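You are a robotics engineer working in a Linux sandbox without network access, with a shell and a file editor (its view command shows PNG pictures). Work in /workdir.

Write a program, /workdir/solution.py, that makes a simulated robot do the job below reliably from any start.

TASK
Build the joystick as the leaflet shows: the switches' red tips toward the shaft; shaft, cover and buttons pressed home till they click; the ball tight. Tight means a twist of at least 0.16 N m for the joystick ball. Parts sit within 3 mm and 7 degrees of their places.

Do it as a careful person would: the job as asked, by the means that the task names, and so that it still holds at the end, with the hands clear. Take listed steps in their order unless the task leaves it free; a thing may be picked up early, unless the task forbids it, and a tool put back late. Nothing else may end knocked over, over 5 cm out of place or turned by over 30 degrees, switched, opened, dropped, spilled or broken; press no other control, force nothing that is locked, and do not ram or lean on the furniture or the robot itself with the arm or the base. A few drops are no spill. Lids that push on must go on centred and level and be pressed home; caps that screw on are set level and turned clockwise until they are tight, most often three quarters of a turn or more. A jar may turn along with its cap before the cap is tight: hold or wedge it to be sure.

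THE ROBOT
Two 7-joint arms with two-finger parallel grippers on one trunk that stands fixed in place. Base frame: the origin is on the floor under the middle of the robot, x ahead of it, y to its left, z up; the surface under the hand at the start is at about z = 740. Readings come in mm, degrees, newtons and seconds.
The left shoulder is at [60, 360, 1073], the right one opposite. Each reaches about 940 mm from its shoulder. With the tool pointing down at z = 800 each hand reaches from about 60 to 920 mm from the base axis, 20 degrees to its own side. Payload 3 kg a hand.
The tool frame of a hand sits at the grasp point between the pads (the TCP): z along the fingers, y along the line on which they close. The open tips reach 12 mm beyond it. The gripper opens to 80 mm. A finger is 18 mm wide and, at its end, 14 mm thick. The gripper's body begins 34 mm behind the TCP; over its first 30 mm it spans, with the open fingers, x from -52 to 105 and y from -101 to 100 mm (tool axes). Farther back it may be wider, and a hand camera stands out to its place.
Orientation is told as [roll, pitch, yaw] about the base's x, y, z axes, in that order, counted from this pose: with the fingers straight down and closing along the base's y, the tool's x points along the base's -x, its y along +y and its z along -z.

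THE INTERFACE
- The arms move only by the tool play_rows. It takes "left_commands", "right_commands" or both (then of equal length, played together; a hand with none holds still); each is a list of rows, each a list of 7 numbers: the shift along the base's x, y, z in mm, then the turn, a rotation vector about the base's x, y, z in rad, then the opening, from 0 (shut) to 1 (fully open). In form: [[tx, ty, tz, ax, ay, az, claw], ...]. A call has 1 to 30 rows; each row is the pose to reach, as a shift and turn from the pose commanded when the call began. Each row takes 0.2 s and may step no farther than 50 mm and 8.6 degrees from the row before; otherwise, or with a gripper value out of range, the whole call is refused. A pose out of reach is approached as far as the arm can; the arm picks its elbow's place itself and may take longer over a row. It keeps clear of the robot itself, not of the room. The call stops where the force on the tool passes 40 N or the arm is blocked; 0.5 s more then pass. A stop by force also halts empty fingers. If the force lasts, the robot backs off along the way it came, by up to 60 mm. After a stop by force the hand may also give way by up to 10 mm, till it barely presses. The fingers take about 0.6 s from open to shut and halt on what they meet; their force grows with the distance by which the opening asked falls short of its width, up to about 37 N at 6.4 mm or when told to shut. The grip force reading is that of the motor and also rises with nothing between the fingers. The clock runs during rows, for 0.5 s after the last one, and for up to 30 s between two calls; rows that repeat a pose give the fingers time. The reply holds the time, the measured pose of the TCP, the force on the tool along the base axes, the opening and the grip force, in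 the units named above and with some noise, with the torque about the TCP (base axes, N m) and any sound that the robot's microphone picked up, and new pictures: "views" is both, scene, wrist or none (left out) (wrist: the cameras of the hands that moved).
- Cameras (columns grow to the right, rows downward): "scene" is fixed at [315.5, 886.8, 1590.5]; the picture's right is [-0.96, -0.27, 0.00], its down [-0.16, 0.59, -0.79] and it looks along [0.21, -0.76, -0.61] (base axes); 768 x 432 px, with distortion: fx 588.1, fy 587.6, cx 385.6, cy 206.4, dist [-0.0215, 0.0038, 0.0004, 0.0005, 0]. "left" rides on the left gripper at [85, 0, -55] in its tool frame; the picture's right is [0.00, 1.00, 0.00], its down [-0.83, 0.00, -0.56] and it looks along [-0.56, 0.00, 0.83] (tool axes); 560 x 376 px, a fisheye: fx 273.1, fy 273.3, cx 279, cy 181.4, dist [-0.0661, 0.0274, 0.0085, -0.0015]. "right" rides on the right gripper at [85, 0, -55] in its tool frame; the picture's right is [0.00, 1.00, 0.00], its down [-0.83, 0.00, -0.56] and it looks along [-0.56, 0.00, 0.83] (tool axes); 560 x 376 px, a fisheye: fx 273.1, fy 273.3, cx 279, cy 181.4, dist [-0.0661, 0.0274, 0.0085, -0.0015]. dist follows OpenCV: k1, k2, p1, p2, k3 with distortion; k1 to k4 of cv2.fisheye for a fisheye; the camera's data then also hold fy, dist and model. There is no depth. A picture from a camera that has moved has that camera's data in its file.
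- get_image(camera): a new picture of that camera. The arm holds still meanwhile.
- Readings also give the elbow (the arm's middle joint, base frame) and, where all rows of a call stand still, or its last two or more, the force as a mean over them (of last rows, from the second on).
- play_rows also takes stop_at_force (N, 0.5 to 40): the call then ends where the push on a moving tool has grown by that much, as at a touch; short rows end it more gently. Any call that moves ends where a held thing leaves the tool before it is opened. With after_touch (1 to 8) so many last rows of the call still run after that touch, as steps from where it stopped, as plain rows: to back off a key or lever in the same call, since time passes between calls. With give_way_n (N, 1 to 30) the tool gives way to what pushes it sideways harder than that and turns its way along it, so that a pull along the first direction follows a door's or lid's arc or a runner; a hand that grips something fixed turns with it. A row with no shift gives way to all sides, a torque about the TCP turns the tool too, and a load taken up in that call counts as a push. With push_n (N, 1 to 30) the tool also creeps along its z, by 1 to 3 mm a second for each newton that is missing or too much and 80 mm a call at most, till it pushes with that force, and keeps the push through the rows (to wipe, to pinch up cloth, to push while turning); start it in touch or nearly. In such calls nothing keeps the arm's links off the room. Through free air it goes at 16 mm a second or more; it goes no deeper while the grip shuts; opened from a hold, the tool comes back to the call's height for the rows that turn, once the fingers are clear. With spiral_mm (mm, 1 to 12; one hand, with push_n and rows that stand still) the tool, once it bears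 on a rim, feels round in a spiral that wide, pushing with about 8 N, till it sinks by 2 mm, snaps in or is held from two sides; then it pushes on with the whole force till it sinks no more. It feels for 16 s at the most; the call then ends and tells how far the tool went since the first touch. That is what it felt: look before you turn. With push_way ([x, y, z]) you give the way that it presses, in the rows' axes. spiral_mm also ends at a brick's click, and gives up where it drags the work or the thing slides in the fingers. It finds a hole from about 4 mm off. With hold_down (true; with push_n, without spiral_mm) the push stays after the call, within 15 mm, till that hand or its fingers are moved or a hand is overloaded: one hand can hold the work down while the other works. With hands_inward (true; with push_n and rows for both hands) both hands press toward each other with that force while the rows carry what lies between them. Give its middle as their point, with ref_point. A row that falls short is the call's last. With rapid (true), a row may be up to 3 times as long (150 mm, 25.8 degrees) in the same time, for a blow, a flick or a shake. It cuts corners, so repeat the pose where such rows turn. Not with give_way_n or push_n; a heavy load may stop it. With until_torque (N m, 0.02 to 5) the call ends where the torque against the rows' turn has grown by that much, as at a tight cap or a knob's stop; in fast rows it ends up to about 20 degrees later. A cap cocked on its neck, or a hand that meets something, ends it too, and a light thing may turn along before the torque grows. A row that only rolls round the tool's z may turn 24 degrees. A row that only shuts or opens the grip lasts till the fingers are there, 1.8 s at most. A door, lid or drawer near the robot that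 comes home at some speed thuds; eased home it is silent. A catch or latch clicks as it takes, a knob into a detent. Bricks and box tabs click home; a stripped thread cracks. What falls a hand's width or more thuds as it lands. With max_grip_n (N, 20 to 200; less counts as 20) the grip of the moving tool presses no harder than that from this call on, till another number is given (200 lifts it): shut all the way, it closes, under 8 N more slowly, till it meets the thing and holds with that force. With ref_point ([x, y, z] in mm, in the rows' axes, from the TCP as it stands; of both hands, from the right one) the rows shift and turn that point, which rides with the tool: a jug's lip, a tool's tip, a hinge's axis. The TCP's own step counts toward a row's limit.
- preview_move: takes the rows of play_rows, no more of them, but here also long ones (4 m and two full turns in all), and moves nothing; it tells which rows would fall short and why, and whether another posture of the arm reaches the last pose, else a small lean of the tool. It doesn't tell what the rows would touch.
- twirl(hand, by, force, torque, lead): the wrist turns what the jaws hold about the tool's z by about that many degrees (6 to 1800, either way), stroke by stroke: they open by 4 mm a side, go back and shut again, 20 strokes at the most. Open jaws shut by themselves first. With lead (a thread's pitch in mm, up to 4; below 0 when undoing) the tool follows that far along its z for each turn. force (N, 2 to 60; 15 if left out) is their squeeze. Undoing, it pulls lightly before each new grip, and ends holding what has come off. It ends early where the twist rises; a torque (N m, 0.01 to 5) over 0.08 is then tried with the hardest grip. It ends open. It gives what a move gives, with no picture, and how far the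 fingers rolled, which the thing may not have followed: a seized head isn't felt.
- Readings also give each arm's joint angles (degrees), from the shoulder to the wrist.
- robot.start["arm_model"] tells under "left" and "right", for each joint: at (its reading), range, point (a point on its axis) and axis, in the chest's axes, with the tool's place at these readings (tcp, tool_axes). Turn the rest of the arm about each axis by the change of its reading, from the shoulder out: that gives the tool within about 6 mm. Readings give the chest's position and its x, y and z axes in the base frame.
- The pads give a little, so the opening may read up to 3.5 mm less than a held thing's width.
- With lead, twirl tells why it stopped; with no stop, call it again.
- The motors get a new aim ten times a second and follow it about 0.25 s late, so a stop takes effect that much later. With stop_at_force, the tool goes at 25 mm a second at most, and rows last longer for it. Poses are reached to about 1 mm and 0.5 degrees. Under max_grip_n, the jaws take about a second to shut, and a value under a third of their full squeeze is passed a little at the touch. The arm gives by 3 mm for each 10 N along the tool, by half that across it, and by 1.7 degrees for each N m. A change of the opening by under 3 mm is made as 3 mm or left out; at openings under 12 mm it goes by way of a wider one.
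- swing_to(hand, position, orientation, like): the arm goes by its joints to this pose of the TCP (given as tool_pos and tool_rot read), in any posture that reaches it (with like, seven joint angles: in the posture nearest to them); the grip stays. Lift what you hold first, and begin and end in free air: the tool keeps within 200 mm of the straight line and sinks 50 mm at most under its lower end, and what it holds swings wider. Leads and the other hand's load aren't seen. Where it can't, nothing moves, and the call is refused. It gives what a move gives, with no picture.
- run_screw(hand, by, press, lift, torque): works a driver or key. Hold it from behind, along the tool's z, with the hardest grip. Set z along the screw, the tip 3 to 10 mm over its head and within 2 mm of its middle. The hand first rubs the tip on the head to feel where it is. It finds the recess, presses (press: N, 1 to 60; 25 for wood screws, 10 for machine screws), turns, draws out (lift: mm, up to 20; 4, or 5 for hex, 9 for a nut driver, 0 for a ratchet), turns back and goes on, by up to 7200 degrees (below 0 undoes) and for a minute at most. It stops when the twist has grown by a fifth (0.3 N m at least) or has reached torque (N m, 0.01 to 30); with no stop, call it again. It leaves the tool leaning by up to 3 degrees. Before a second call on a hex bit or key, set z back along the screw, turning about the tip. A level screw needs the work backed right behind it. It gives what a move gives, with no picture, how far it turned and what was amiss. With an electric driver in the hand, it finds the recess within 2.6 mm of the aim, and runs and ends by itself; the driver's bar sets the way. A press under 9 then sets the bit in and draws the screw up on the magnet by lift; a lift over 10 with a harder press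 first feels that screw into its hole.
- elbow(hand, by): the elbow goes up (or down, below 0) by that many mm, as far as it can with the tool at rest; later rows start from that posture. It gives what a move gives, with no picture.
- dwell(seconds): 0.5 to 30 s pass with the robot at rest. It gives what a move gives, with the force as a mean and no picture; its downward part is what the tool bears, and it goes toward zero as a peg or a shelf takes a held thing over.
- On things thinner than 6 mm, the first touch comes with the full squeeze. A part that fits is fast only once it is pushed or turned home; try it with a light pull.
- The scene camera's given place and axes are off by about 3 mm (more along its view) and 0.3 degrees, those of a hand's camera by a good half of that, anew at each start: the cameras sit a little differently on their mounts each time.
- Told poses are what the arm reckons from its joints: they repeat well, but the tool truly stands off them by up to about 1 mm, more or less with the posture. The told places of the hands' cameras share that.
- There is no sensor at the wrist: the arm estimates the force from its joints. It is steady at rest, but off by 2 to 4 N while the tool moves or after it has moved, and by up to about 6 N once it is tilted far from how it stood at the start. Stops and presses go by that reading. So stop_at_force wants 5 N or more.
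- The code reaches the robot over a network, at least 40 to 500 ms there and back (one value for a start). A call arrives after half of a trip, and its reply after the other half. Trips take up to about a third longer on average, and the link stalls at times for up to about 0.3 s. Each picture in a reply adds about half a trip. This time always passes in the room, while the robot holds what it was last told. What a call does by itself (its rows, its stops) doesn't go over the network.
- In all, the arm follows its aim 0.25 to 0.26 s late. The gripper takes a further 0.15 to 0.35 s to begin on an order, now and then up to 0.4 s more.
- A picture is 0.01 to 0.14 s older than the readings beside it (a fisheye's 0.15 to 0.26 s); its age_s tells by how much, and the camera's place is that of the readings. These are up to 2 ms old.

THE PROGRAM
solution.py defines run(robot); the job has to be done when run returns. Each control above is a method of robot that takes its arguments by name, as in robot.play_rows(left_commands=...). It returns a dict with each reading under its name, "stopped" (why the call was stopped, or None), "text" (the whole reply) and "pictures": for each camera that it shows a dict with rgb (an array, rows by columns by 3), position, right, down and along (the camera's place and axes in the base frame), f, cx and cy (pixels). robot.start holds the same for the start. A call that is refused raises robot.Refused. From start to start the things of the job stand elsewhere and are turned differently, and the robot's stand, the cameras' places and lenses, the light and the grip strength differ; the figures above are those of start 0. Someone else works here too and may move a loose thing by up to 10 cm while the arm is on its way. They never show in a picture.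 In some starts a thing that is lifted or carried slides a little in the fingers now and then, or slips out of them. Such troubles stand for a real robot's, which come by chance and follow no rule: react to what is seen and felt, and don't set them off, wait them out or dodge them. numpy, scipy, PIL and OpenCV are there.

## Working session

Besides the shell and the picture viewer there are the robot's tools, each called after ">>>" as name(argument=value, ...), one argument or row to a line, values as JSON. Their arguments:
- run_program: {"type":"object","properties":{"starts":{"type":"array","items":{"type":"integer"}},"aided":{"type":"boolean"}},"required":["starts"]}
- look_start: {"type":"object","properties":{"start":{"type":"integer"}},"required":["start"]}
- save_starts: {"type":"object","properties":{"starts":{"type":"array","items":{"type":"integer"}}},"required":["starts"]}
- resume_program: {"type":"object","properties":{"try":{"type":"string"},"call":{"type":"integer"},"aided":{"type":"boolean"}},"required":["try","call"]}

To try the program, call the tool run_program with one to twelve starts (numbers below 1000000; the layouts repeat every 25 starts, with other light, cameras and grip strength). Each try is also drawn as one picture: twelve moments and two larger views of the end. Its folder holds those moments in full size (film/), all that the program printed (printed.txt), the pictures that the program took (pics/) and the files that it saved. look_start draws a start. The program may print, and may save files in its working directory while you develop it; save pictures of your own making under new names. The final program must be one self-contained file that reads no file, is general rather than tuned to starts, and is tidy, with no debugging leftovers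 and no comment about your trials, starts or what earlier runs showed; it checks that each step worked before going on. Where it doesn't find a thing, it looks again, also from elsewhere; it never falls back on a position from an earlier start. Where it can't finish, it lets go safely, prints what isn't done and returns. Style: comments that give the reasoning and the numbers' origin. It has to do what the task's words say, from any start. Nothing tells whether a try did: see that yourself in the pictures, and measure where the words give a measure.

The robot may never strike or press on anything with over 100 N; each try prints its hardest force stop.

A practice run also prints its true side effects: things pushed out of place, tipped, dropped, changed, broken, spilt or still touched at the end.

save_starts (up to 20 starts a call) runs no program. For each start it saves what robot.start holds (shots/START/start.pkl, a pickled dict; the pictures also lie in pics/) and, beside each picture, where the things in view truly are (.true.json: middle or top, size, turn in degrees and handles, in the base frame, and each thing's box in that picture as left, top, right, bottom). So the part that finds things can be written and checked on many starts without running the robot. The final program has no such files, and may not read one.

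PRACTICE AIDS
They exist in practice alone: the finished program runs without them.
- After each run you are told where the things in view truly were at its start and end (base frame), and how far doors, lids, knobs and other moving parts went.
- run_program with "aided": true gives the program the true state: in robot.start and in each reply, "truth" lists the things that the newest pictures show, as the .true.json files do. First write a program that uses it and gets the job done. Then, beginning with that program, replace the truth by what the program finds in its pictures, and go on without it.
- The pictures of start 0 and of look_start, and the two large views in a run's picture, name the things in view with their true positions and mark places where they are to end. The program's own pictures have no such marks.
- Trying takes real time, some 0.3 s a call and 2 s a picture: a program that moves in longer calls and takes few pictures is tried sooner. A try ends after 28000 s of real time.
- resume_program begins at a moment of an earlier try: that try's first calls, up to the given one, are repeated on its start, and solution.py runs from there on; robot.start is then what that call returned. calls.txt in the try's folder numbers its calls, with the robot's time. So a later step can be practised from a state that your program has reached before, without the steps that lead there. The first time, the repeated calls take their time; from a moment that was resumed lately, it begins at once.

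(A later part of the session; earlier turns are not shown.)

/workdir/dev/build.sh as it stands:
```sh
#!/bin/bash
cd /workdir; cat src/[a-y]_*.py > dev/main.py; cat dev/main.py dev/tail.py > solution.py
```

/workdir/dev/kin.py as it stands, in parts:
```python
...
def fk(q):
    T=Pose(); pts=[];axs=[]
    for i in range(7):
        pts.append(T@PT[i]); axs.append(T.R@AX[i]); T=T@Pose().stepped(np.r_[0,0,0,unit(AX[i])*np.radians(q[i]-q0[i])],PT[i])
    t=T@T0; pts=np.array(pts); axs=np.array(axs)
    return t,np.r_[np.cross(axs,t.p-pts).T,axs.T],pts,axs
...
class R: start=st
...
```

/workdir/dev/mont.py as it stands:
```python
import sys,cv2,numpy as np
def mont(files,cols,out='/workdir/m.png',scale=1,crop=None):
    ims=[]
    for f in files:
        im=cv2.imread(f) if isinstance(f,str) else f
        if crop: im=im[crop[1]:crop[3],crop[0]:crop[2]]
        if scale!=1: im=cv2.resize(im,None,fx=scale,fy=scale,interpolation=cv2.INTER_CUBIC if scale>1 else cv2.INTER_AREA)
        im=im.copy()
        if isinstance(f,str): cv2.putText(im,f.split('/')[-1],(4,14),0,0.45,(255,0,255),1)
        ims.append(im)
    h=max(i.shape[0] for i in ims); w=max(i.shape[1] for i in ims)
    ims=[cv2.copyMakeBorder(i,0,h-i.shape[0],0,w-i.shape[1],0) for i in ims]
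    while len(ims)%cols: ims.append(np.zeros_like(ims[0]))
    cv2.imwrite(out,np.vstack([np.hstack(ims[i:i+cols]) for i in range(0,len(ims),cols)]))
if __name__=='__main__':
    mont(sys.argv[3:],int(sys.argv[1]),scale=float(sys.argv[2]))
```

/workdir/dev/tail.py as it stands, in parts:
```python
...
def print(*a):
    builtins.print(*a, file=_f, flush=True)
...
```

```bash
cd /workdir; sed -n 300,570p src/h_job.py
```

```text
        elif kind in RINGS and thing.pose.tilt > 90:
            thing.pose = thing.pose.stepped(np.r_[0, 0, 0, thing.pose.R[:, 0] * np.pi], thing.middle)
        if thing.pose.tilt < 6:
            rest = min(rest_heights(kind, bench.table), key=lambda z: abs(z - thing.pose.p[2]))
            z = rest if abs(rest - thing.pose.p[2]) < 3.5 else thing.pose.p[2]
            foot = thing.middle - turn(Z, thing.pose.yaw) @ kind.middle
            thing.pose = upright(*foot[:2], z, thing.pose.yaw)
        bench.things.append(thing)
        return thing

    def examine_again(self, expected):
        """Finds out how a part has come to rest that was turned over or dragged."""
        self.bench.things.remove(expected)
        thing = self.examine(expected.kind, expected.pose @ expected.kind.spot[0])
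        if not thing:
            raise Trouble(f'the {expected.kind.name} is not where it was put', expected, np.inf)
        if thing.kind is BALL and thing.pose.tilt < 1:  # its hole is out of sight
            thing.pose = ball_pose(thing.pose @ (Z * BALL.sphere[1]), expected.pose.R[:, 2])
        return thing

    def show_underside(self, rolls=(0,)):
        """Pictures that the left camera takes of the underside of what the right hand holds."""
        left, right, views = self.left, self.right, []
        self.travel(right, Pose(facing(-90), SHOW.p))
        right.move(SHOW)
        left.set_opening(WIDE)
        for pose in VIEWPOINTS:
            left.move(pose)
            views.append(left.look())
        left.move(left.parking)
        right.move(Pose(facing(-90), SHOW.p))
        return views

    def check_ball(self, ball):
        """Picks up a ball that seems to stand and looks for its hole. Returns it as it then lies."""
        arm = self.right
        grasp = next((grasp for grasp in self.ways_to_take(ball) if grasp.arm is arm), None)
        if not grasp:
            return self.fetch(ball) or ball
        self.pick(grasp)
        views = self.show_underside()
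        ball = Thing(BALL, SHOW @ arm.held.pose)
        middle = fit(views, BALL, ball.pose, (4, 4, 4), (0, 0, 0)).pose @ (Z * BALL.sphere[1])
        # A hole that shows neither from above nor from below is on the side away from the camera.
        axis = ball_axis(views, middle, SHOW.R @ -X)
        arm.held.pose = SHOW.inverse @ ball_pose(ball.pose @ (Z * BALL.sphere[1]), axis)
        ball = self.put_back(arm)
        self.ball_fell = not self.bench.stands(ball)
        return ball

    def set_right(self, thing):
        """Stands a part on the mat again, in as many steps as that takes."""
        for _ in range(10):
            if not self.bench.stands(thing):
                moved = self.fetch(thing) or self.drag(thing)
                if moved:
                    thing = self.examine_again(moved)
                elif not self.make_room(thing):
                    break
            elif thing.kind is BALL and self.ball_fell:
                thing = self.check_ball(thing)
            else:
                return
        raise Trouble(f'the {thing.kind.name} can not be set upright', thing)

    def find_strays(self, trouble):
        """Finds the parts that the survey has missed or that the trouble has left in doubt."""
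        bench, suspect, known = self.bench, trouble.suspect, self.bench.things
        self.survey(self.rng.uniform(-25, 25, 3))
        near, doubtful = suspect.middle if suspect else bench.base.middle, []
        if suspect and suspect.kind in STRAYS:
            doubtful = [thing for thing in bench.loose(suspect.kind)
                        if apart(thing.middle, near) < trouble.radius and not bench.on_block(thing)
                        and not any(other is not suspect and other.kind is thing.kind
                                    and apart(other.middle, thing.middle) < 5 for other in known)]
            bench.things = [thing for thing in bench.things if thing not in doubtful]
        for kind in STRAYS:
            if bench.missing(kind):
                for place in stray_places(self.overview, bench, kind, near, 400, 4)[:3]:
                    if bench.missing(kind):
                        self.examine(kind, place)
        bench.things += doubtful[:bench.missing(suspect.kind)] if doubtful else []
        bench.map_clutter(self.overview)

    def recover(self, trouble):
        """Frees the hands, finds out where everything is now, and stands up what has fallen."""
        bench = self.bench
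        self.ball_fell |= bool(trouble.suspect) and trouble.suspect.kind is BALL and trouble.radius > 50
        for arm in (self.left, self.right):
            arm.move(arm.within_reach(arm.aim + Z * max(0, bench.table + 130 - arm.aim.p[2])))
            if arm.held:
                self.put_back(arm)
        self.tuck_elbow()
        self.find_strays(trouble)
        # A ring or a switch may have fallen right into its place.
        due = next(seat.kind for seat in SEATS if seat not in self.done)
        for seat, thing in product(SEATS, bench.loose(due)):
            step = thing.pose.step_to(bench.base.pose @ seat.pose)
            if (seat.kind is due and (due in RINGS or due is SWITCH) and seat not in self.done
                    and np.linalg.norm(step[:3]) < 2.5 and thing.pose.tilt < 1
                    and (due in RINGS or abs(step[5]) < np.radians(5))):
                thing.pose, thing.seated = bench.base.pose @ seat.pose, True
                self.done.append(seat)
        for thing in [thing for kind in STRAYS for thing in bench.loose(kind)]:
            if thing in bench.things:
                self.set_right(thing)

    # ---- seating

    def track_base(self, views):
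        """Fits the base again, or the cover once that is on: a touch may have shifted it.
        Returns whether it is still there."""
        bench = self.bench
        anchor = bench.anchor
        others = [thing for thing in bench.things if thing.seated and thing not in (anchor, bench.base)]
        seen = refit(views, anchor, 0.3, (6, 4, 3, 2, 1.5), others)
        trace('base', seen, anchor)
        if seen.score > SURE:
            bench.move_base(seen.pose @ anchor.pose.inverse @ bench.base.pose)
        return seen.score > SURE

    def feel_in(self, seat, home):
        """Lowers the part into its seat, where the hand is at `home`. Returns whether it went in."""
        arm, aim, inside = self.right, home, seat.inside

        def touch(pose, rise):
            if rise:
                arm.move(Pose(pose.R, (*arm.aim.p[:2], arm.tool.p[2] + rise)))
            arm.move(Pose(pose.R, (*pose.p[:2], arm.aim.p[2])))
            arm.lower(pose + Z * -3, step=2)
            trace('gap', arm.tool.p - home.p)
            return arm.tool.p[2] - home.p[2]

        for attempt in range(4):
            if touch(aim, 6 * bool(attempt)) < inside:
                return True
            # The hand lands up to 1 mm off its aim, which is more than the play of the fits.
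            aim = aim + -0.7 * (arm.tool.p - home.p) * (1, 1, 0)
            if attempt == 0 and seat.ledge:
                # A part that has slid down in the fingers stops high even in its seat. A touch
                # that is surely on the ledge tells how far it has slid.
                inside += max(touch(home + 3 * home.R[:, 1], seat.ledge + 2.5) - seat.ledge, 0)
        arm.play([arm.aim] * 3, push_n=10, spiral_mm=2.5, push_way=[0, 0, -1])
        arm.aim = arm.tool
        arm.lower(arm.aim + Z * (home.p[2] - 3 - arm.aim.p[2]), step=2)
        trace('gap', arm.tool.p - home.p)
        return arm.tool.p[2] - home.p[2] < inside

    def click_home(self, seat, clicks):
        """Presses till a click is heard. The fits give at about 25 N; a call stops at 40."""
        arm = self.right
        for force in (28, 37, 37):
            arm.press(force)
            if arm.clicks > clicks:
                return
            # A part that is wedged askew straightens itself when the fingers let go of it.
            arm.set_opening(release_opening(GRIPS[seat.kind]))
            arm.set_opening(0)
        raise Trouble(f'the {seat.name} does not click')

    def insert(self, seat):
        arm, bench = self.right, self.bench
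        if seat in self.done:
            return
        self.tuck_elbow()
        grasp = self.choose_grasp(seat)

        def tool(height):
            held = arm.held.pose if arm.held else grasp.hand.inverse
            return bench.base.pose @ seat.pose @ upright(z=height, yaw=grasp.turn) @ held.inverse

        # Seen from the posture in which the part will go in, the arm's own faults cancel out.
        views = [self.look_down(arm, tool(0), 60)]
        self.track_base(views)
        self.pick(grasp)
        clicks = arm.clicks
        for _ in range(3):
            self.travel(arm, tool(seat.entry + 10))
            views.append(arm.look())
            self.track_base(views)
            if self.feel_in(seat, tool(0)):
                break
            arm.move(Pose(arm.aim.R, (*arm.aim.p[:2], tool(seat.entry + 10).p[2])))
            views = [self.look_down(arm, tool(seat.entry), 35)]
            self.track_base(views)
        else:
            raise Trouble(f'the {seat.name} does not go in')
        if seat.clicks:
            self.click_home(seat, clicks)
            trace('pressed', arm.tool.p - tool(0).p, arm.clicks - clicks)
        if seat.kind is BALL:
            self.screw_on()
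        thing = self.let_go(arm, release_opening(GRIPS[seat.kind]))
        thing.pose, thing.seated = bench.base.pose @ seat.pose + Z * -6.2 * (seat.kind is BALL), True
        views = [self.look_down(arm, Pose(arm.aim.R, tool0(arm, thing)), 70)]
        self.track_base(views)
        others = [other for other in bench.things if other.seated and other is not thing]
        trace('seated', refit(views, thing, 0, others=others), thing)
        self.done.append(seat)

    def screw_on(self):
        arm = self.right
        for _ in range(8):  # six turns bring the ball down
            arm.note(self.robot.twirl(hand=arm.side, by=720, force=20, torque=BALL_TORQUE, lead=1.0))
            arm.aim, arm.opening = arm.tool, arm.width
            if arm.reply['stopped'] and self.twist_held() >= TIGHT:
                return
        raise Trouble('the ball does not get tight')

    def twist_held(self):
        """Twists the ball a little at a time, as far as the pads hold or up to BALL_TORQUE.
        Pushing down keeps the base from turning along. The twist is how much the reading, which
        is steady at rest, falls when the fingers open."""
        arm = self.right

        def reading():
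            arm.settle()
            return arm.reply['right_moment'][2]

        arm.set_opening(0)
        arm.play([arm.aim] * 3, push_n=10)
        slack = reading()
        for _ in range(6):
            arm.play([arm.aim.stepped(np.r_[0, 0, 0, -Z * np.radians(2)], arm.aim.p)] * 2, push_n=10)
            if (twisted := reading()) > slack + BALL_TORQUE:
                break
        arm.aim = arm.tool
        arm.set_opening(release_opening(GRIPS[BALL]))
        trace('note', 'twist %.2f %.2f %d' % (twisted - reading(), twisted - slack, _))
        return twisted - reading()

    def persist(self, name, step, *arguments):
        """Does a step, and after any trouble sorts things out and tries it anew."""
        last = None
        for _ in range(7):
            try:
                if last:
                    self.recover(last)
                return step(*arguments)
            except Trouble as trouble:
                print(f'{name}: {trouble}')
                last = trouble
        raise Trouble(f'giving up on the {name}')

    def install(self, seat):
        self.persist(seat.name, self.insert, seat)

    def build(self):
        self.set_up()
        self.persist('far parts', self.gather)
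        for seat in SEATS:
            self.install(seat)
        self.travel(self.right, REST)


def tool0(arm, thing):
    return thing.pose.p + Z * GRIPS[thing.kind].height


def run(robot):
    job = Job(robot)
    try:
        job.build()
        print('The joystick is built.')
    except Trouble as trouble:
        print(f'Stopped: {trouble}. Not done:', ', '.join(s.name for s in SEATS if s not in job.done))
```

```bash
cd /workdir; sed -n '58,70p' runs/028_start6/calls.log | cut -c1-330; echo; grep -n "" runs/028_start5/calls.log | awk -F: '{print $2 $3 $4 $5}' | awk '$1>=74 && $1<=84 || $1>=124 && $1<=132' | cut -c1-300
```

```text
74 play_rows r 148.6 [567.0, -251.1, 837.2] [0.0, -0.2, 12.4] 0.0 [1.7, -1.8, 0.5] [0.45, 0.09, 0.01] E [218.1, -250.0, 1336.8] [49.1, 23.2, -34.7, 132.7, 26.3, 30.4, -18.8] {} None []
77 play_rows r 151.5 [524.2, -261.7, 782.6] [0.0, -0.2, 12.1] 0.0 [0.0, 0.6, -0.4] [0.01, -0.19, 0.08] E [233.0, -242.9, 1324.1] [44.4, 26.1, -27.0, 139.0, 34.6, 20.6, -25.2] {} None []
78 play_rows r 152.2 [524.2, -261.9, 768.4] [0.0, -0.1, 12.1] 0.0 [1.6, -0.2, 0.0] [0.18, -0.14, 0.03] E [243.2, -240.0, 1316.0] [42.4, 28.3, -24.6, 138.1, 36.7, 19.3, -26.8] {} None []
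79 play_rows r 154.3 [524.8, -261.4, 763.4] [0.0, 0.0, 12.1] 0.0 [-0.8, -1.0, -0.3] [0.34, -0.21, -0.08] E [245.0, -233.9, 1311.1] [43.2, 29.6, -25.0, 137.5, 38.8, 19.4, -28.2] {'stop_at_force' 5} stopped in row 7 (right hand) the force on the tool changed by as much as was asked; the commanded pose
80 play_rows r 158.1 [535.3, -301.1, 763.4] [0.1, -0.1, 12.1] 0.0 [0.0, -0.2, -0.4] [0.04, -0.03, 0.07] E [257.2, -251.0, 1310.1] [38.0, 29.8, -24.9, 136.8, 38.6, 19.7, -33.0] {'push_n' 5, 'push_way' [0, 0, -1]} stopped in row 17 (right hand) the force on the tool passed its limit at 40 N (the readi
81 play_rows r 158.8 [535.4, -300.9, 793.1] [0.0, -0.1, 12.1] 0.0 [-0.2, -1.4, 0.1] [0.38, -0.36, 0.15] E [236.1, -258.1, 1328.1] [41.7, 25.2, -29.7, 138.7, 33.5, 22.5, -29.2] {} None []
82 play_rows r 160.9 [600.2, -250.2, 950.5] [-0.3, 0.2, 45.2] 0.0 [0.2, 0.4, -1.2] [0.08, -0.21, -0.11] E [184.0, -300.1, 1369.0] [45.9, 11.6, -34.9, 125.4, 8.8, 45.4, -39.8] {} None []
83 swing_to r 161.8 [600.1, -249.9, 950.0] [-0.3, 0.2, 45.1] 0.0 [0.1, 0.3, -0.3] [0.15, -0.15, -0.13] E [185.0, -303.9, 1369.0] [42.4, 11.2, -31.2, 125.5, 7.7, 45.2, -38.9] {'hand' 'right', 'position' [600.0, -250.0, 950.0], 'orientation' [0.0, 0.0, 45.00000000000001], 'like'
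84 swing_to r 162.7 [600.1, -250.1, 950.1] [-0.3, 0.1, 45.0] 0.0 [0.5, 0.2, -0.5] [0.12, -0.12, -0.13] E [185.0, -303.9, 1369.0] [42.4, 11.2, -31.3, 125.5, 7.7, 45.2, -38.9] {'hand' 'right', 'position' [600.0, -250.0, 950.0], 'orientation' [0.0, 0.0, 45.00000000000001], 'like'
126 play_rows r 232.1 [446.6, -422.2, 785.8] [0.0, 0.2, -9.0] 0.0 [-0.5, 0.4, -0.9] [0.22, -0.35, 0.03] E [225.9, -299.1, 1347.8] [35.7, 19.7, -35.0, 152.7, 45.7, 15.7, -33.4] {} None []
127 play_rows r 232.8 [446.8, -421.8, 771.6] [0.0, 0.2, -9.0] 0.0 [0.3, 0.4, 0.2] [-0.09, -0.17, 0.03] E [240.2, -292.9, 1337.0] [33.5, 22.8, -31.7, 151.1, 51.7, 15.1, -37.9] {} None []
128 play_rows r 235.0 [446.8, -421.7, 765.7] [0.0, 0.2, -9.0] 0.0 [-1.2, 0.1, -0.3] [0.03, -0.21, 0.02] E [246.1, -291.9, 1333.0] [32.0, 23.9, -29.8, 150.5, 53.6, 14.5, -39.5] {'stop_at_force' 5} stopped in row 8 (right hand) the force on the tool changed by as much as was asked; the commanded pose 
129 play_rows r 236.3 [450.1, -422.6, 765.6] [0.0, 0.3, -9.0] 0.0 [-0.2, -0.5, 2.4] [0.17, -0.14, 0.08] E [247.0, -292.1, 1331.9] [31.9, 24.3, -30.0, 149.9, 53.2, 14.9, -39.2] {'push_n' 5, 'push_way' [0, 0, -1]} stopped in row 4 (right hand) the force on the tool passed its limit at 40 N (the readin
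130 play_rows r 237.0 [450.1, -422.7, 794.9] [0.0, 0.2, -9.0] 0.0 [0.3, 0.0, -1.2] [0.07, -0.35, -0.12] E [217.9, -299.0, 1352.3] [39.0, 18.6, -39.0, 152.8, 42.9, 17.2, -31.1] {} None []
131 play_rows r 239.5 [600.1, -249.9, 949.2] [-0.1, 0.1, 44.9] 0.0 [-0.3, 0.4, -0.2] [0.04, -0.35, 0.04] E [181.9, -287.1, 1367.2] [54.8, 13.3, -44.0, 125.4, 12.6, 45.7, -42.2] {} None []
132 swing_to r 240.6 [600.5, -249.7, 949.6] [-0.2, 0.1, 44.8] 0.0 [0.9, 0.9, 0.2] [0.0, -0.19, 0.18] E [185.0, -303.9, 1368.9] [41.8, 11.1, -30.6, 125.5, 7.7, 45.1, -38.6] {'hand' 'right', 'position' [600.0, -250.0, 950.0], 'orientation' [0.0, 0.0, 45.00000000000001], 'like'
```

```bash
cd /workdir; cat runs/028_start6/calls.txt | tail -12 | cut -c1-300; cat dev/sub.py dev/vw.py dev/summ.py; ls runs/028_start6 runs/028_start6/film
```

```text
55 116.3 s dwell
56 116.5 s get_image
57 117.6 s play_rows
58 121.9 s play_rows
59 123.8 s play_rows
60 125.4 s play_rows
61 130.0 s play_rows
62 133.5 s play_rows
63 134.4 s play_rows
64 137.5 s play_rows
65 139.2 s elbow
66 144.2 s play_rows
def sub(p,a,b,n=1):
    s=open(p).read(); assert a in s,(p,a[:60]); open(p,'w').write(s.replace(a,b) if n==0 else s.replace(a,b,n))
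def between(p,a,b,new):
    s=open(p).read(); i=s.index(a); j=s.index(b,i) if b else len(s); open(p,'w').write(s[:i]+new+s[j:])
A,B,C,D,E,F,G,H=['/workdir/src/'+n+'.py' for n in ('a_geometry','b_parts','c_vision','d_finding','e_arm','f_bench','g_planning','h_job')]
T='/workdir/dev/tail.py'
"""usage: vw.py rundir out.png sc n1 n2 ... : draws the fits of the given views"""
import sys; sys.path.insert(0,'/workdir/dev')
from util import *
def loadviews(d):
    views,saves=pickle.load(open(d+'/views.pkl','rb'))
    out=[]
    for n,p,m,t,w,tr,fits in views:
        v=View(p,Pose(*m),Pose(*t),w); v.n=n; v.truth=tr; v.fits=fits; out.append(v)
    return out,saves
KINDS={k.name:k for k in (*LOOSE_KINDS,BASE)}
if __name__=='__main__':
    V,_=loadviews(sys.argv[1]); ims=[]
    for a in sys.argv[4:]:
        full=a.endswith('f'); i=int(a.rstrip('f')); v=V[i]
        th=[Thing(KINDS[f[1]],Pose(f[2],f[3])) for f in v.fits if f[1] in KINDS]
        ims.append(draw(v,th,float(sys.argv[3]) if not full else 1,full=full or not th,label=f'v{i}'))
    cv2.imwrite(sys.argv[2],mont(ims) if 0 else np.hstack([np.pad(im,((0,max(i.shape[0] for i in ims)-im.shape[0]),(0,4),(0,0))) for im in ims]))
"""compact summary of runs: per seat the number of touches, spirals, clicks, seated score, troubles"""
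import sys,re
for d in sys.argv[1:]:
    out=[];cur=None
    for l in open(d+'/log.txt'):
        l=l.rstrip()
        if l.startswith('=='):
            w=l.split(); out.append('| '+w[1][:3]+(w[2] if w[2].isdigit() else ''))
        elif ' gap ' in l: out.append('%.0f'%float(l.split(',')[-1].strip(' ]')) if abs(float(l.split(',')[-1].strip(' ]')))>9 else '%.1f'%float(l.split(',')[-1].strip(' ]')))
        elif 'it sank' in l or 'spiral' in l: out.append('SP')
        elif ' pressed ' in l: out.append('p%s/%s'%(l.split(',')[-1].split(']')[0].strip()[:4],l.split()[-1]))
        elif ' seated ' in l: out.append('s'+re.search(r' s(\d\.\d\d)',l)[1].lstrip('0'))
        elif ' fetch ' in l: out.append('F'+l.split()[3][0]+l.split()[4][:3])
        elif ' base ' in l and float(re.search(r' s(\d\.\d\d)',l)[1])<0.55: out.append('B'+re.search(r' s(\d\.\d\d)',l)[1][1:])
        elif ' twirl ' in l: out.append('tw'+re.search(r'rolled: ([-\d]+)',l)[1] if 'rolled' in l else l)
        elif re.match(r' \d+ v\d+ note',l): out.append('['+l.split('note',1)[1].strip()[:60]+']')
        elif l.startswith(('   #',' ')) or l.startswith(('The joy','clock','SKIP')): continue
        else: out.append('<<'+l[:int(90)]+'>>')
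    print(d[5:],' '.join(out))
runs/028_start6:
calls.log
calls.txt
film
film.png
log.txt
pics
printed.txt
solution.py
views.pkl

runs/028_start6/film:
00_0s.png
01_11s.png
02_16s.png
03_27s.png
04_42s.png
05_53s.png
06_58s.png
07_92s.png
08_107s.png
09_122s.png
10_130s.png
11_145s.png
```

```bash
cd /workdir; tail -8 runs/028_start6/calls.log | cut -c1-330; cat runs/028_start6/printed.txt | tail -5; cat runs/028_start5/printed.txt | tail -5; ls dev; grep -n "def " dev/util.py
```

```text
59 play_rows r 123.8 [621.2, -385.9, 783.1] [0.1, 0.0, 0.0] 8.4 [0.2, -0.6, -1.1] [0.1, -0.26, 0.0] E [293.9, -282.9, 1288.0] [27.2, 35.5, -27.7, 121.7, 32.9, 30.1, -25.2] {} None []
60 play_rows r 125.4 [621.1, -386.0, 816.3] [0.1, 0.0, 0.0] 8.4 [1.5, -0.4, -1.6] [0.18, 0.05, -0.04] E [275.8, -286.9, 1307.1] [29.4, 31.1, -30.7, 123.1, 29.3, 32.9, -22.8] {} None []
61 play_rows r 130.0 [521.7, -67.2, 815.8] [0.2, -0.2, -87.8] 8.4 [0.3, -0.3, -1.2] [0.08, -0.07, 0.01] E [164.0, -146.9, 1298.1] [77.9, 34.8, -43.2, 125.0, 41.5, 35.6, 92.2] {} None []
62 play_rows r 133.5 [522.4, -67.4, 1049.9] [0.2, -0.2, -88.1] 8.4 [0.6, 0.9, -1.1] [-0.2, -0.15, -0.03] E [125.9, -300.1, 1387.1] [102.6, 3.2, -70.9, 120.5, 3.2, 58.4, 118.1] {} None []
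63 play_rows r 134.4 [520.5, -60.6, 1050.2] [0.1, 0.0, -90.1] 8.4 [0.4, 0.3, -0.5] [-0.1, 0.13, 0.12] E [122.0, -289.2, 1386.0] [106.4, 5.2, -74.5, 119.9, 5.8, 58.8, 118.9] {} None []
64 play_rows r 137.5 [519.7, -59.8, 1050.0] [-0.1, 67.8, -90.3] 8.4 [1.6, -0.1, -1.2] [0.08, -0.28, 0.16] E [227.7, -552.0, 1277.1] [112.5, -51.2, -84.6, 140.1, 35.5, 20.9, 75.8] {} stopped in row 11 (right hand): the arm was blocked (forearm on something outside); the commanded pose is now the measured one []
65 elbow r 139.2 [520.0, -60.0, 1049.5] [0.2, 67.9, -90.0] 8.4 [1.7, 0.9, -1.7] [0.03, -0.47, 0.25] E [171.2, -428.1, 1373.0] [109.4, -19.5, -86.3, 135.5, 73.5, 44.8, 53.2] {'hand': 'right', 'by': 100} None []
66 play_rows r 144.2 [600.8, -250.6, 949.3] [0.2, 0.2, 44.9] 8.4 [1.7, 0.3, -0.2] [-0.21, 0.26, 0.07] E [209.9, -416.9, 1357.1] [132.8, -19.4, -119.7, 124.5, -22.7, 48.3, -17.7] {} None []

clock 144 real 244 cpu 27

  TRUTH ([446.0, -422.0, 747.0], 0, 138.0) is bush(446.6,-421.9,740.2 y-0.3 t0.0 s0.80)
clock 261 real 374 cpu 42

bench.pkl
build.sh
cal0.pkl
cam.py
col.py
drops.py
exp.py
g1.py
g2.py
g3.py
g4.py
g5.py
g6.py
gallery.py
kin.py
lib0.py
lib1.py
main.py
meas.py
meas2.py
meas3.py
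mont.py
mover.py
rebench.py
show.py
slides.py
stats.py
sub.py
summ.py
surv.pkl
t1.py
t10.py
t11.py
t2.py
t3.py
t4.py
t5.py
t6.py
t7.py
t8.py
t9.py
tail.py
tail_survey.py
util.py
vw.py
6:def mkview(p,mount=Pose(),w=80):
8:def draw(v,things,sc=3,pad=25,others=(),full=False,label=''):
19:def ps(t): return f'{t.kind.name} ({t.pose.p[0]:.2f},{t.pose.p[1]:.2f},{t.pose.p[2]:.2f}) yaw {t.pose.yaw:.1f} tilt {t.pose.tilt:.1f} s={t.score:.2f}'
21:def truths(ts):
28:def loadsurvey(d):
```

View /workdir/runs/028_start6/film/11_145s.png

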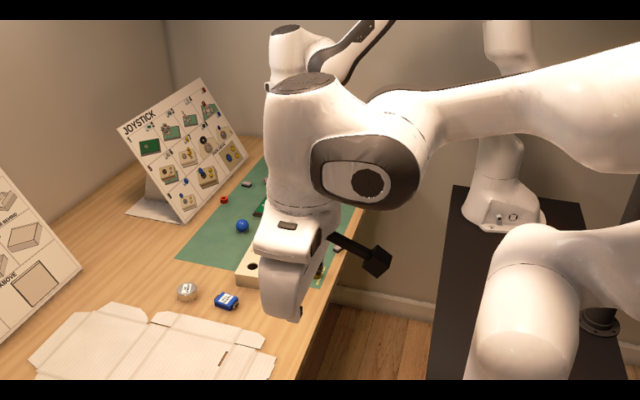

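```bash
cd /workdir; cat dev/kin.py; cat dev/util.py | sed -n 1,40p; python3 dev/summ.py runs/026_* runs/027_* 2>/dev/null | grep -o "| sha[^|]*" | tr '\n' ' '; grep -n "SHOW\|hole" runs/028_start8/log.txt; awk '$1>=105 && $1<=130' runs/028_start8/calls.log | cut -c1-230
```

```text
from util import *
st=pickle.load(open('shots/0/start.pkl','rb')); M=st['arm_model']['right']
q0=np.array(M['at']); PT=np.array(M['point'])+(0,0,1073); AX=np.array(M['axis']); T0=Pose(np.array(M['tool_axes']).T,np.array(M['tcp'])+(0,0,1073)); RG=np.array(M['range'])
u,_,v=np.linalg.svd(T0.R); T0.R=u@v
def fk(q):
    T=Pose(); pts=[];axs=[]
    for i in range(7):
        pts.append(T@PT[i]); axs.append(T.R@AX[i]); T=T@Pose().stepped(np.r_[0,0,0,unit(AX[i])*np.radians(q[i]-q0[i])],PT[i])
    t=T@T0; pts=np.array(pts); axs=np.array(axs)
    return t,np.r_[np.cross(axs,t.p-pts).T,axs.T],pts,axs
def follow(q,poses):
    out=[]
    for p in poses:
        for _ in range(3):
            t,J,pts,ax=fk(q); W=np.r_[1,1,1,300,300,300]
            A=J*W[:,None]; q=q+np.degrees(A.T@np.linalg.solve(A@A.T+4*np.eye(6),t.step_to(p)*W))
        out.append(q)
    return out
def swivel(q,d):
    t0=fk(q)[0]
    for _ in range(20):
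        n=np.linalg.svd(fk(q)[1])[2][-1]; n*=np.sign(n[0]); q=follow(q+n*d/20,[t0])[-1]
    return q
class R: start=st
arm=Arm(R,'right')
def go(q,p): return follow(q,arm.path(fk(q)[0],p,20))
if __name__=='__main__':
    q=q0
    for yaw,p in [(0,(600,-130,880)),(180,(600,-130,880)),(180,(600,-400,880))]:
        q=go(q,Pose(facing(yaw),p))[-1]; print(fk(q)[2][3].round(),q.round())
    H=Pose(facing(45),(600,-250,950))
    for d in (0,30,45,60):
        qh=swivel(go(q0,H)[-1],d); print('home',d,qh.round(),fk(qh)[2][3].round())
        for p in ((430,-460),(600,-465),(780,-440),(450,-600),(750,-600),(430,-130),(630,-105),(780,-105),(600,130),(450,200)):
            row=[]
            for roll in (-155,0,155):
                P=np.array([*p,760.]); t=Pose(facing(roll+45+bearing(P-arm.shoulder)),P); qs=go(qh,t); q=qs[-1]; pts=fk(q)[2]
                row.append(f'ey {pts[3][1]:.0f} ez {pts[3][2]:.0f} j1 {q[0]:.0f} j6 {q[5]:.0f} j7 {q[6]:.0f}')
            if d in (0,45): print('  ',p,' | '.join(row))
import sys,pickle,json; sys.path.insert(0,'/workdir/dev')
from main import *
from mont import mont
CAMPOSE=Pose(np.array([[0,1,0],[-0.827,0,-0.562],[-0.562,0,0.827]]).T,(85,0,-55))
u_,_,v_=np.linalg.svd(CAMPOSE.R); CAMPOSE.R=u_@v_
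def mkview(p,mount=Pose(),w=80):
    v=View(p,mount,None,w); v.tool=v.told@CAMPOSE.inverse; return v
def draw(v,things,sc=3,pad=25,others=(),full=False,label=''):
    uvs=[];oks=[]
    for t in things:
        P,uv,n,tn=v.outline(t.kind,t.pose); s=v.shows(P,others); uvs.append(uv); oks.append(s)
    uv=np.vstack(uvs) if uvs else np.zeros((0,2)); ok=np.concatenate(oks) if oks else []
    if full: lo=np.array([0,0]); hi=np.array([560,376])
    else: lo=np.clip(uv.min(0)-pad,0,(540,356)).astype(int); hi=np.clip(uv.max(0)+pad,(20,20),(560,376)).astype(int)
    im=cv2.resize(v.rgb[lo[1]:hi[1],lo[0]:hi[0],::-1].astype(np.uint8),None,fx=sc,fy=sc,interpolation=cv2.INTER_CUBIC)
    for u,o in zip(uv,ok): cv2.circle(im,tuple(np.round((u-lo+0.5)*sc-0.5).astype(int).tolist()),1 if sc>1.5 else 0,(255,255,0) if o else (255,0,255),-1)
    if label: cv2.putText(im,label,(3,12),0,0.4,(255,255,255))
    return im
def ps(t): return f'{t.kind.name} ({t.pose.p[0]:.2f},{t.pose.p[1]:.2f},{t.pose.p[2]:.2f}) yaw {t.pose.yaw:.1f} tilt {t.pose.tilt:.1f} s={t.score:.2f}'
NAMES={'micro switch':SWITCH,'centring bush':BUSH,'dust washer':WASHER,'shaft sleeve':SLEEVE,'joystick shaft':SHAFT,'joystick cover':COVER,'fire button':BUTTON,'joystick ball':BALL,'joystick base':BASE,'parts block':BLOCK}
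def truths(ts):
    d={}
    for t in ts:
        if t['name'] in NAMES:
            k=NAMES[t['name']]; R=turn(Z,t['yaw']); p=np.array(t['centre'])-R@k.middle
            d[(k.name,tuple(t['centre']))]=Thing(k,Pose(R,p))
    return list(d.values())
def loadsurvey(d):
    log=pickle.load(open(d+'/log.pkl','rb'))
    V={n:View(p,Pose(),Pose(R,t),w) for n,p,R,t,w,_ in log}
    return V,truths([t for l in log for t in l[5]])
import glob
SURV=['runs/012_start1']+sorted(glob.glob('runs/013_*'))
| sha <<shaft: the shaft slipped out of the fingers>> <<shaft: no loose shaft is to be seen>> <<shaft: no loose shaft is to be seen>> <<shaft: no loose shaft is to be seen>> <<shaft: no loose shaft is to be seen>> <<Stopped: the shaft could not be fitted. Not done: shaft, bush, cover, button 1, button 2, >> | sha 2.5 p1.0/1 s.93  | sha 2.6 p1.0/1 s.88  | sha 2.6 p1.1/1 s.97  | sha 2.4 p0.9/1 s.89  | sha 2.6 p1.4/1 s.92  | sha 2.3 p1.3/1 s.90  | sha 2.4 p1.2/1 s1.00  | sha 2.2 p1.0/1 s.92  | sha 2.7 p1.2/1 s1.00  | sha 2.4 p1.4/1 s.95  | sha 2.2 p1.1/1 s.81  | sha 2.4 p0.9/1 s.78 <<DROP bush [ 724. -143.  797.] ((746.0, -113.0, 747.0), 0, 92.0)>> <<DROP cover [ 665. -132.  883.] ((711.0, -136.0, 776.0), 15, -25.0)>> | sha 2.4 p1.0/1 s.89 <<DROP bush [ 595. -176.  796.] ((569.0, -230.0, 750.0), 90, 155.0)>> <<DROP cover [629. -77. 883.] ((648.0, -73.0, 790.0), 27, -35.0)>> | sha 2.3 p1.2/1 s.78 <<DROP bush [ 718. -212.  796.] ((747.0, -215.0, 747.0), 0, 166.0)>> <<DROP cover [ 713. -140.  882.] ((702.0, -118.0, 776.0), 10, -99.0)>> | sha 2.7 p1.1/1 s.95  6: 212 v24 note hole 0.06
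10: 256 v28 note hole 1.07
15: 319 v34 note hole 0.05
19: 361 v38 note hole 1.44
105 play_rows r 216.8 [549.2, -88.6, 834.1] [0.0, 0.0, 0.2] 79.9 [-2.0, -0.2, -0.5] [0.03, -0.23, -0.08] E [190.8, -183.0, 1314.1] [66.1, 29.9, -36.0, 123.7, 30.5, 35.2, 8.1] {} None []
108 play_rows r 219.9 [549.2, -88.5, 834.1] [0.0, -0.1, 0.0] 50.0 [-1.7, -0.2, -0.6] [0.03, -0.21, -0.07] E [190.8, -183.0, 1314.1] [66.2, 29.9, -36.0, 123.8, 30.5, 35.2, 8.2] {} None []
109 play_rows r 221.4 [504.3, -88.7, 810.5] [0.0, -0.1, 0.0] 50.0 [-0.6, 0.5, -0.4] [0.12, -0.08, -0.11] E [179.9, -183.1, 1320.0] [68.3, 28.0, -33.6, 131.2, 32.6, 28.7, 8.7] {} None []
112 play_rows r 226.5 [504.6, -88.0, 758.7] [0.0, -0.1, 0.0] 50.0 [-1.3, -0.4, -0.1] [0.14, -0.19, -0.03] E [204.0, -162.1, 1289.1] [62.5, 35.1, -26.5, 128.4, 38.6, 24.2, 4.3] {'stop_at_force': 8} None []
113 play_rows r 228.2 [504.5, -88.0, 758.7] [0.0, -0.1, 0.0] 33.0 [-1.3, -0.4, 0.0] [0.13, -0.19, -0.02] E [204.0, -162.1, 1289.1] [62.5, 35.1, -26.5, 128.4, 38.6, 24.2, 4.3] {} None []
114 play_rows r 229.0 [504.3, -87.8, 767.7] [0.0, -0.1, 0.0] 33.0 [-1.8, -0.4, -2.5] [0.13, -0.2, -0.14] E [200.1, -165.9, 1295.1] [63.4, 33.8, -27.5, 129.0, 37.5, 24.9, 5.1] {} None []
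115 play_rows r 232.5 [519.7, -60.0, 767.6] [-0.1, 0.0, -89.9] 33.0 [-1.8, -0.6, -1.6] [0.2, -0.42, -0.11] E [167.1, -114.1, 1259.0] [78.3, 43.7, -42.0, 121.5, 52.9, 35.5, 88.0] {} None []
116 play_rows r 236.5 [520.0, -60.3, 1050.4] [-0.2, 0.0, -89.8] 33.0 [-1.9, 0.6, -2.5] [0.1, -0.26, -0.18] E [79.0, -211.1, 1362.9] [115.9, 23.2, -89.2, 118.7, 26.1, 63.6, 104.2] {} None []
117 play_rows r 239.3 [519.4, -59.7, 1049.8] [-0.1, 70.0, -90.2] 33.0 [-4.1, 4.4, 0.1] [-0.13, -0.57, -0.16] E [140.1, -336.0, 1389.1] [133.7, -0.3, -115.9, 135.0, 87.4, 63.3, 48.7] {} None []
118 play_rows l 243.5 [520.4, 29.7, 1059.9] [0.3, -56.0, -90.3] 80.1 [-2.1, -2.9, -0.6] [0.1, -0.1, 0.37] E [138.0, 351.0, 1389.9] [99.3, -5.2, -72.5, 131.6, 71.1, 46.6, -115.4] {} None []
121 play_rows l 247.6 [470.1, 24.3, 1059.7] [0.1, -56.0, -60.1] 80.1 [-1.8, -0.8, -1.8] [-0.07, -0.13, 0.39] E [128.9, 395.1, 1389.8] [96.8, -17.0, -51.6, 138.4, 114.6, 3.8, -133.2] {} None []
124 play_rows l 253.4 [339.3, 399.7, 1054.6] [-0.3, 0.0, 0.1] 80.1 [-1.4, -2.0, -0.8] [0.3, -0.18, -0.1] E [-125.0, 306.9, 1337.1] [-13.9, -50.6, 5.3, 163.7, 4.8, 66.9, -12.3] {} None []
125 play_rows r 256.2 [519.8, -59.9, 1050.0] [0.0, -0.1, -90.2] 33.0 [-2.5, -0.6, -2.7] [0.26, -0.27, -0.04] E [84.9, -223.0, 1368.0] [115.8, 20.4, -88.1, 119.0, 23.0, 62.3, 106.8] {} None []
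126 preview_move r None None None None None None E None None {} None []
127 preview_move r None None None None None None E None None {} None []
128 preview_move r None None None None None None E None None {} None []
129 preview_move r None None None None None None E None None {} None []
130 preview_move r None None None None None None E None None {} None []
```

```bash
cd /workdir; dev/build.sh; python3 dev/vw.py runs/028_start8 m.png 1 27f 28f 37f; grep "== shaft\|== bush" runs/026_start1/log.txt runs/026_start2/log.txt; ls runs | grep 026 | tr '\n' ' '
```

```text
026_start0 026_start10 026_start13 026_start14 026_start15 026_start20 026_start23 026_start24 026_start3 026_start5 026_start7 026_start9 grep: runs/026_start1/log.txt: No such file or directory
grep: runs/026_start2/log.txt: No such file or directory
```

View /workdir/m.png

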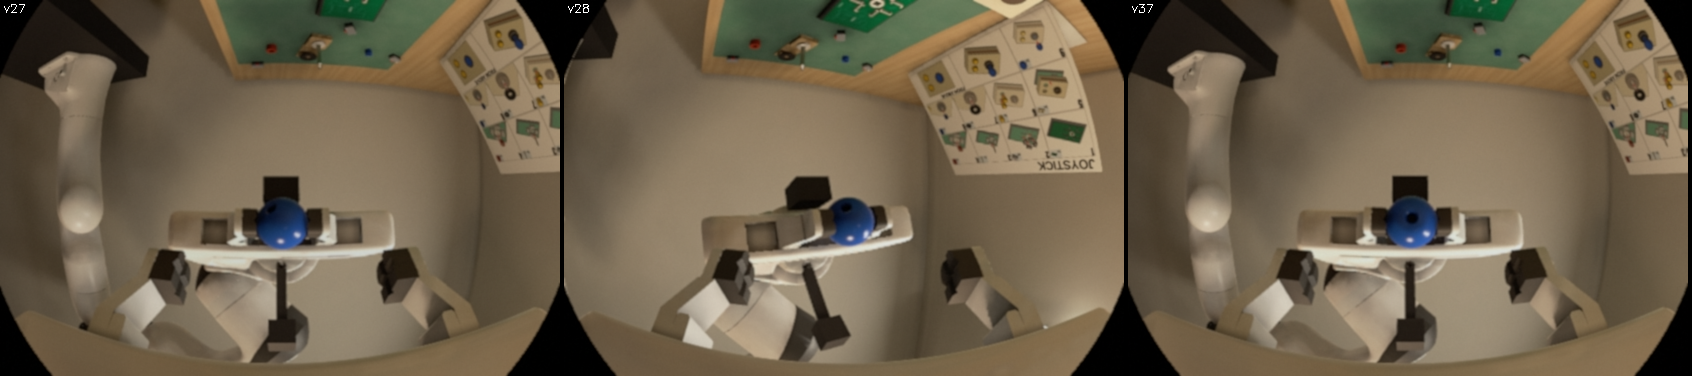

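```bash
cd /workdir; cat dev/rebench.py; grep "== " runs/026_start3/log.txt | head -8; grep "== " runs/026_start5/log.txt | head -8; cat > dev/k2.py <<'E'
from kin import *
a=np.array([42.4,11.2,-31.2,125.5,7.7,45.2,-38.9])
for b in ([133.7,-0.3,-115.9,135,87.4,63.3,48.7],):
    b=np.array(b)
    for t in np.linspace(0,1,7):
        T,J,pts,ax=fk(a+t*(b-a)); print(T.p.round(),pts[3].round(),pts[5].round(),T.R[:,2].round(2))
print(RG)
E
cd /workdir; PYTHONPATH=dev python3 dev/k2.py
```

```text
from vw import *
from t10 import benchpic
def rebench(d,first=5):
    V,S=loadviews(d)
    base=max(notice(V[0],[BASE],740) or notice(V[1],[BASE],740),key=lambda t:t.score); base.seated=True
    b=Bench(base); views=V[first:first+7]
    b.things=choose(identify(views,LOOSE_KINDS,b.table),[base]); b.map_clutter(views); return b,views
if __name__=='__main__':
    b,views=rebench(sys.argv[1])
    h=b.clutter; im=cv2.applyColorMap(np.uint8(np.clip(Obstacles(b).heights[0]-740,0,255)),cv2.COLORMAP_TURBO)[::-1,::-1]
    top=TopView(views[0],740,*(c+np.arange(0,n,2.) for c,n in zip(b.corner,b.SIZE)))
    top2=TopView(views[6],740,*(c+np.arange(0,n,2.) for c,n in zip(b.corner,b.SIZE)))
    cv2.imwrite('m.png',np.hstack([cv2.resize(im,None,fx=.5,fy=.5),top.rgb[::-1,::-1,::-1],top2.rgb[::-1,::-1,::-1]]))
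== switch 1 #86 t=175
== switch 2 #116 t=220
== switch 3 #146 t=274
== switch 4 #175 t=324
== shaft #202 t=370
== bush #231 t=419
== cover #263 t=471
== button 1 #294 t=530
== switch 1 #45 t=97
== switch 2 #77 t=136
== switch 3 #108 t=173
== switch 4 #136 t=207
== shaft #168 t=249
== bush #196 t=289
== cover #270 t=407
== button 1 #301 t=464Traceback (most recent call last):
  File "/workdir/dev/k2.py", line 1, in <module>
    from kin import *
  File "/workdir/dev/kin.py", line 1, in <module>
    from util import *
  File "/workdir/dev/util.py", line 2, in <module>
    from main import *
  File "/workdir/dev/main.py", line 12, in <module>
    import cv2
ModuleNotFoundError: No module named 'cv2'
```

```bash
cd /workdir; echo $PYTHONPATH; python3 dev/k2.py; grep -l "saves\|loadviews" dev/*.py; grep -n "def restore\|def mkbench\|def bench" -A14 dev/t9.py dev/t10.py dev/t11.py | head -60
```

```text
[ 600. -250.  950.] [ 185. -304. 1369.] [ 512. -258. 1157.] [ 0.   -0.01 -1.  ]
[ 581. -221.  964.] [ 168. -300. 1376.] [ 499. -250. 1172.] [-0.03  0.15 -0.99]
[ 563. -187.  980.] [ 152. -303. 1381.] [ 487. -244. 1184.] [-0.05  0.33 -0.94]
[ 546. -151.  998.] [ 141. -309. 1385.] [ 476. -241. 1192.] [-0.06  0.52 -0.85]
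[ 533. -117. 1016.] [ 135. -319. 1388.] [ 466. -239. 1193.] [-0.06  0.7  -0.71]
[ 524.  -85. 1034.] [ 135. -328. 1389.] [ 459. -237. 1187.] [-0.04  0.84 -0.54]
[ 519.  -60. 1049.] [ 140. -336. 1389.] [ 453. -234. 1175.] [ 0.    0.94 -0.34]
[[-164.  164.]
 [ -99.   99.]
 [-164.  164.]
 [   6.  174.]
 [-164.  164.]
 [ -33.  179.]
 [-209.  119.]]
dev/exp.py
dev/gallery.py
dev/mover.py
dev/rebench.py
dev/slides.py
dev/tail.py
dev/vw.py
dev/t10.py:5:def benchpic(b,sc=1):
dev/t10.py-6-    h=Obstacles(b).heights[0]-b.table
dev/t10.py-7-    im=cv2.applyColorMap(np.uint8(np.clip(h*3,0,255)),cv2.COLORMAP_TURBO); im[(h<2)&b.mat]=(60,90,60)
dev/t10.py-8-    im=np.ascontiguousarray(im[::-1,::-1])
dev/t10.py-9-    for t in b.things:
dev/t10.py-10-        i,j=b.cells(t.middle); cv2.putText(im,t.kind.name[:3],(b.SIZE[1]-int(j)+10,b.SIZE[0]-int(i)),0,0.4,(255,255,255))
dev/t10.py-11-    return im[150:720,130:1030]
dev/t10.py-12-if __name__=='__main__':
dev/t10.py-13-  ims=[]
dev/t10.py-14-  for d,(corner,clutter,mat,things) in B.items():
dev/t10.py-15-    if d[9:] not in ('start13','start14','start7'): continue
dev/t10.py-16-    T=[Thing(KN[n],p,s) for n,p,s in things]; T[0].seated=True
dev/t10.py-17-    b=Bench(T[0]); b.things=T; b.clutter=clutter; b.mat=mat
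dev/t10.py-18-    job=Job(R); ims.append(benchpic(b))
dev/t10.py-19-    print(d, ps(T[0]))
```

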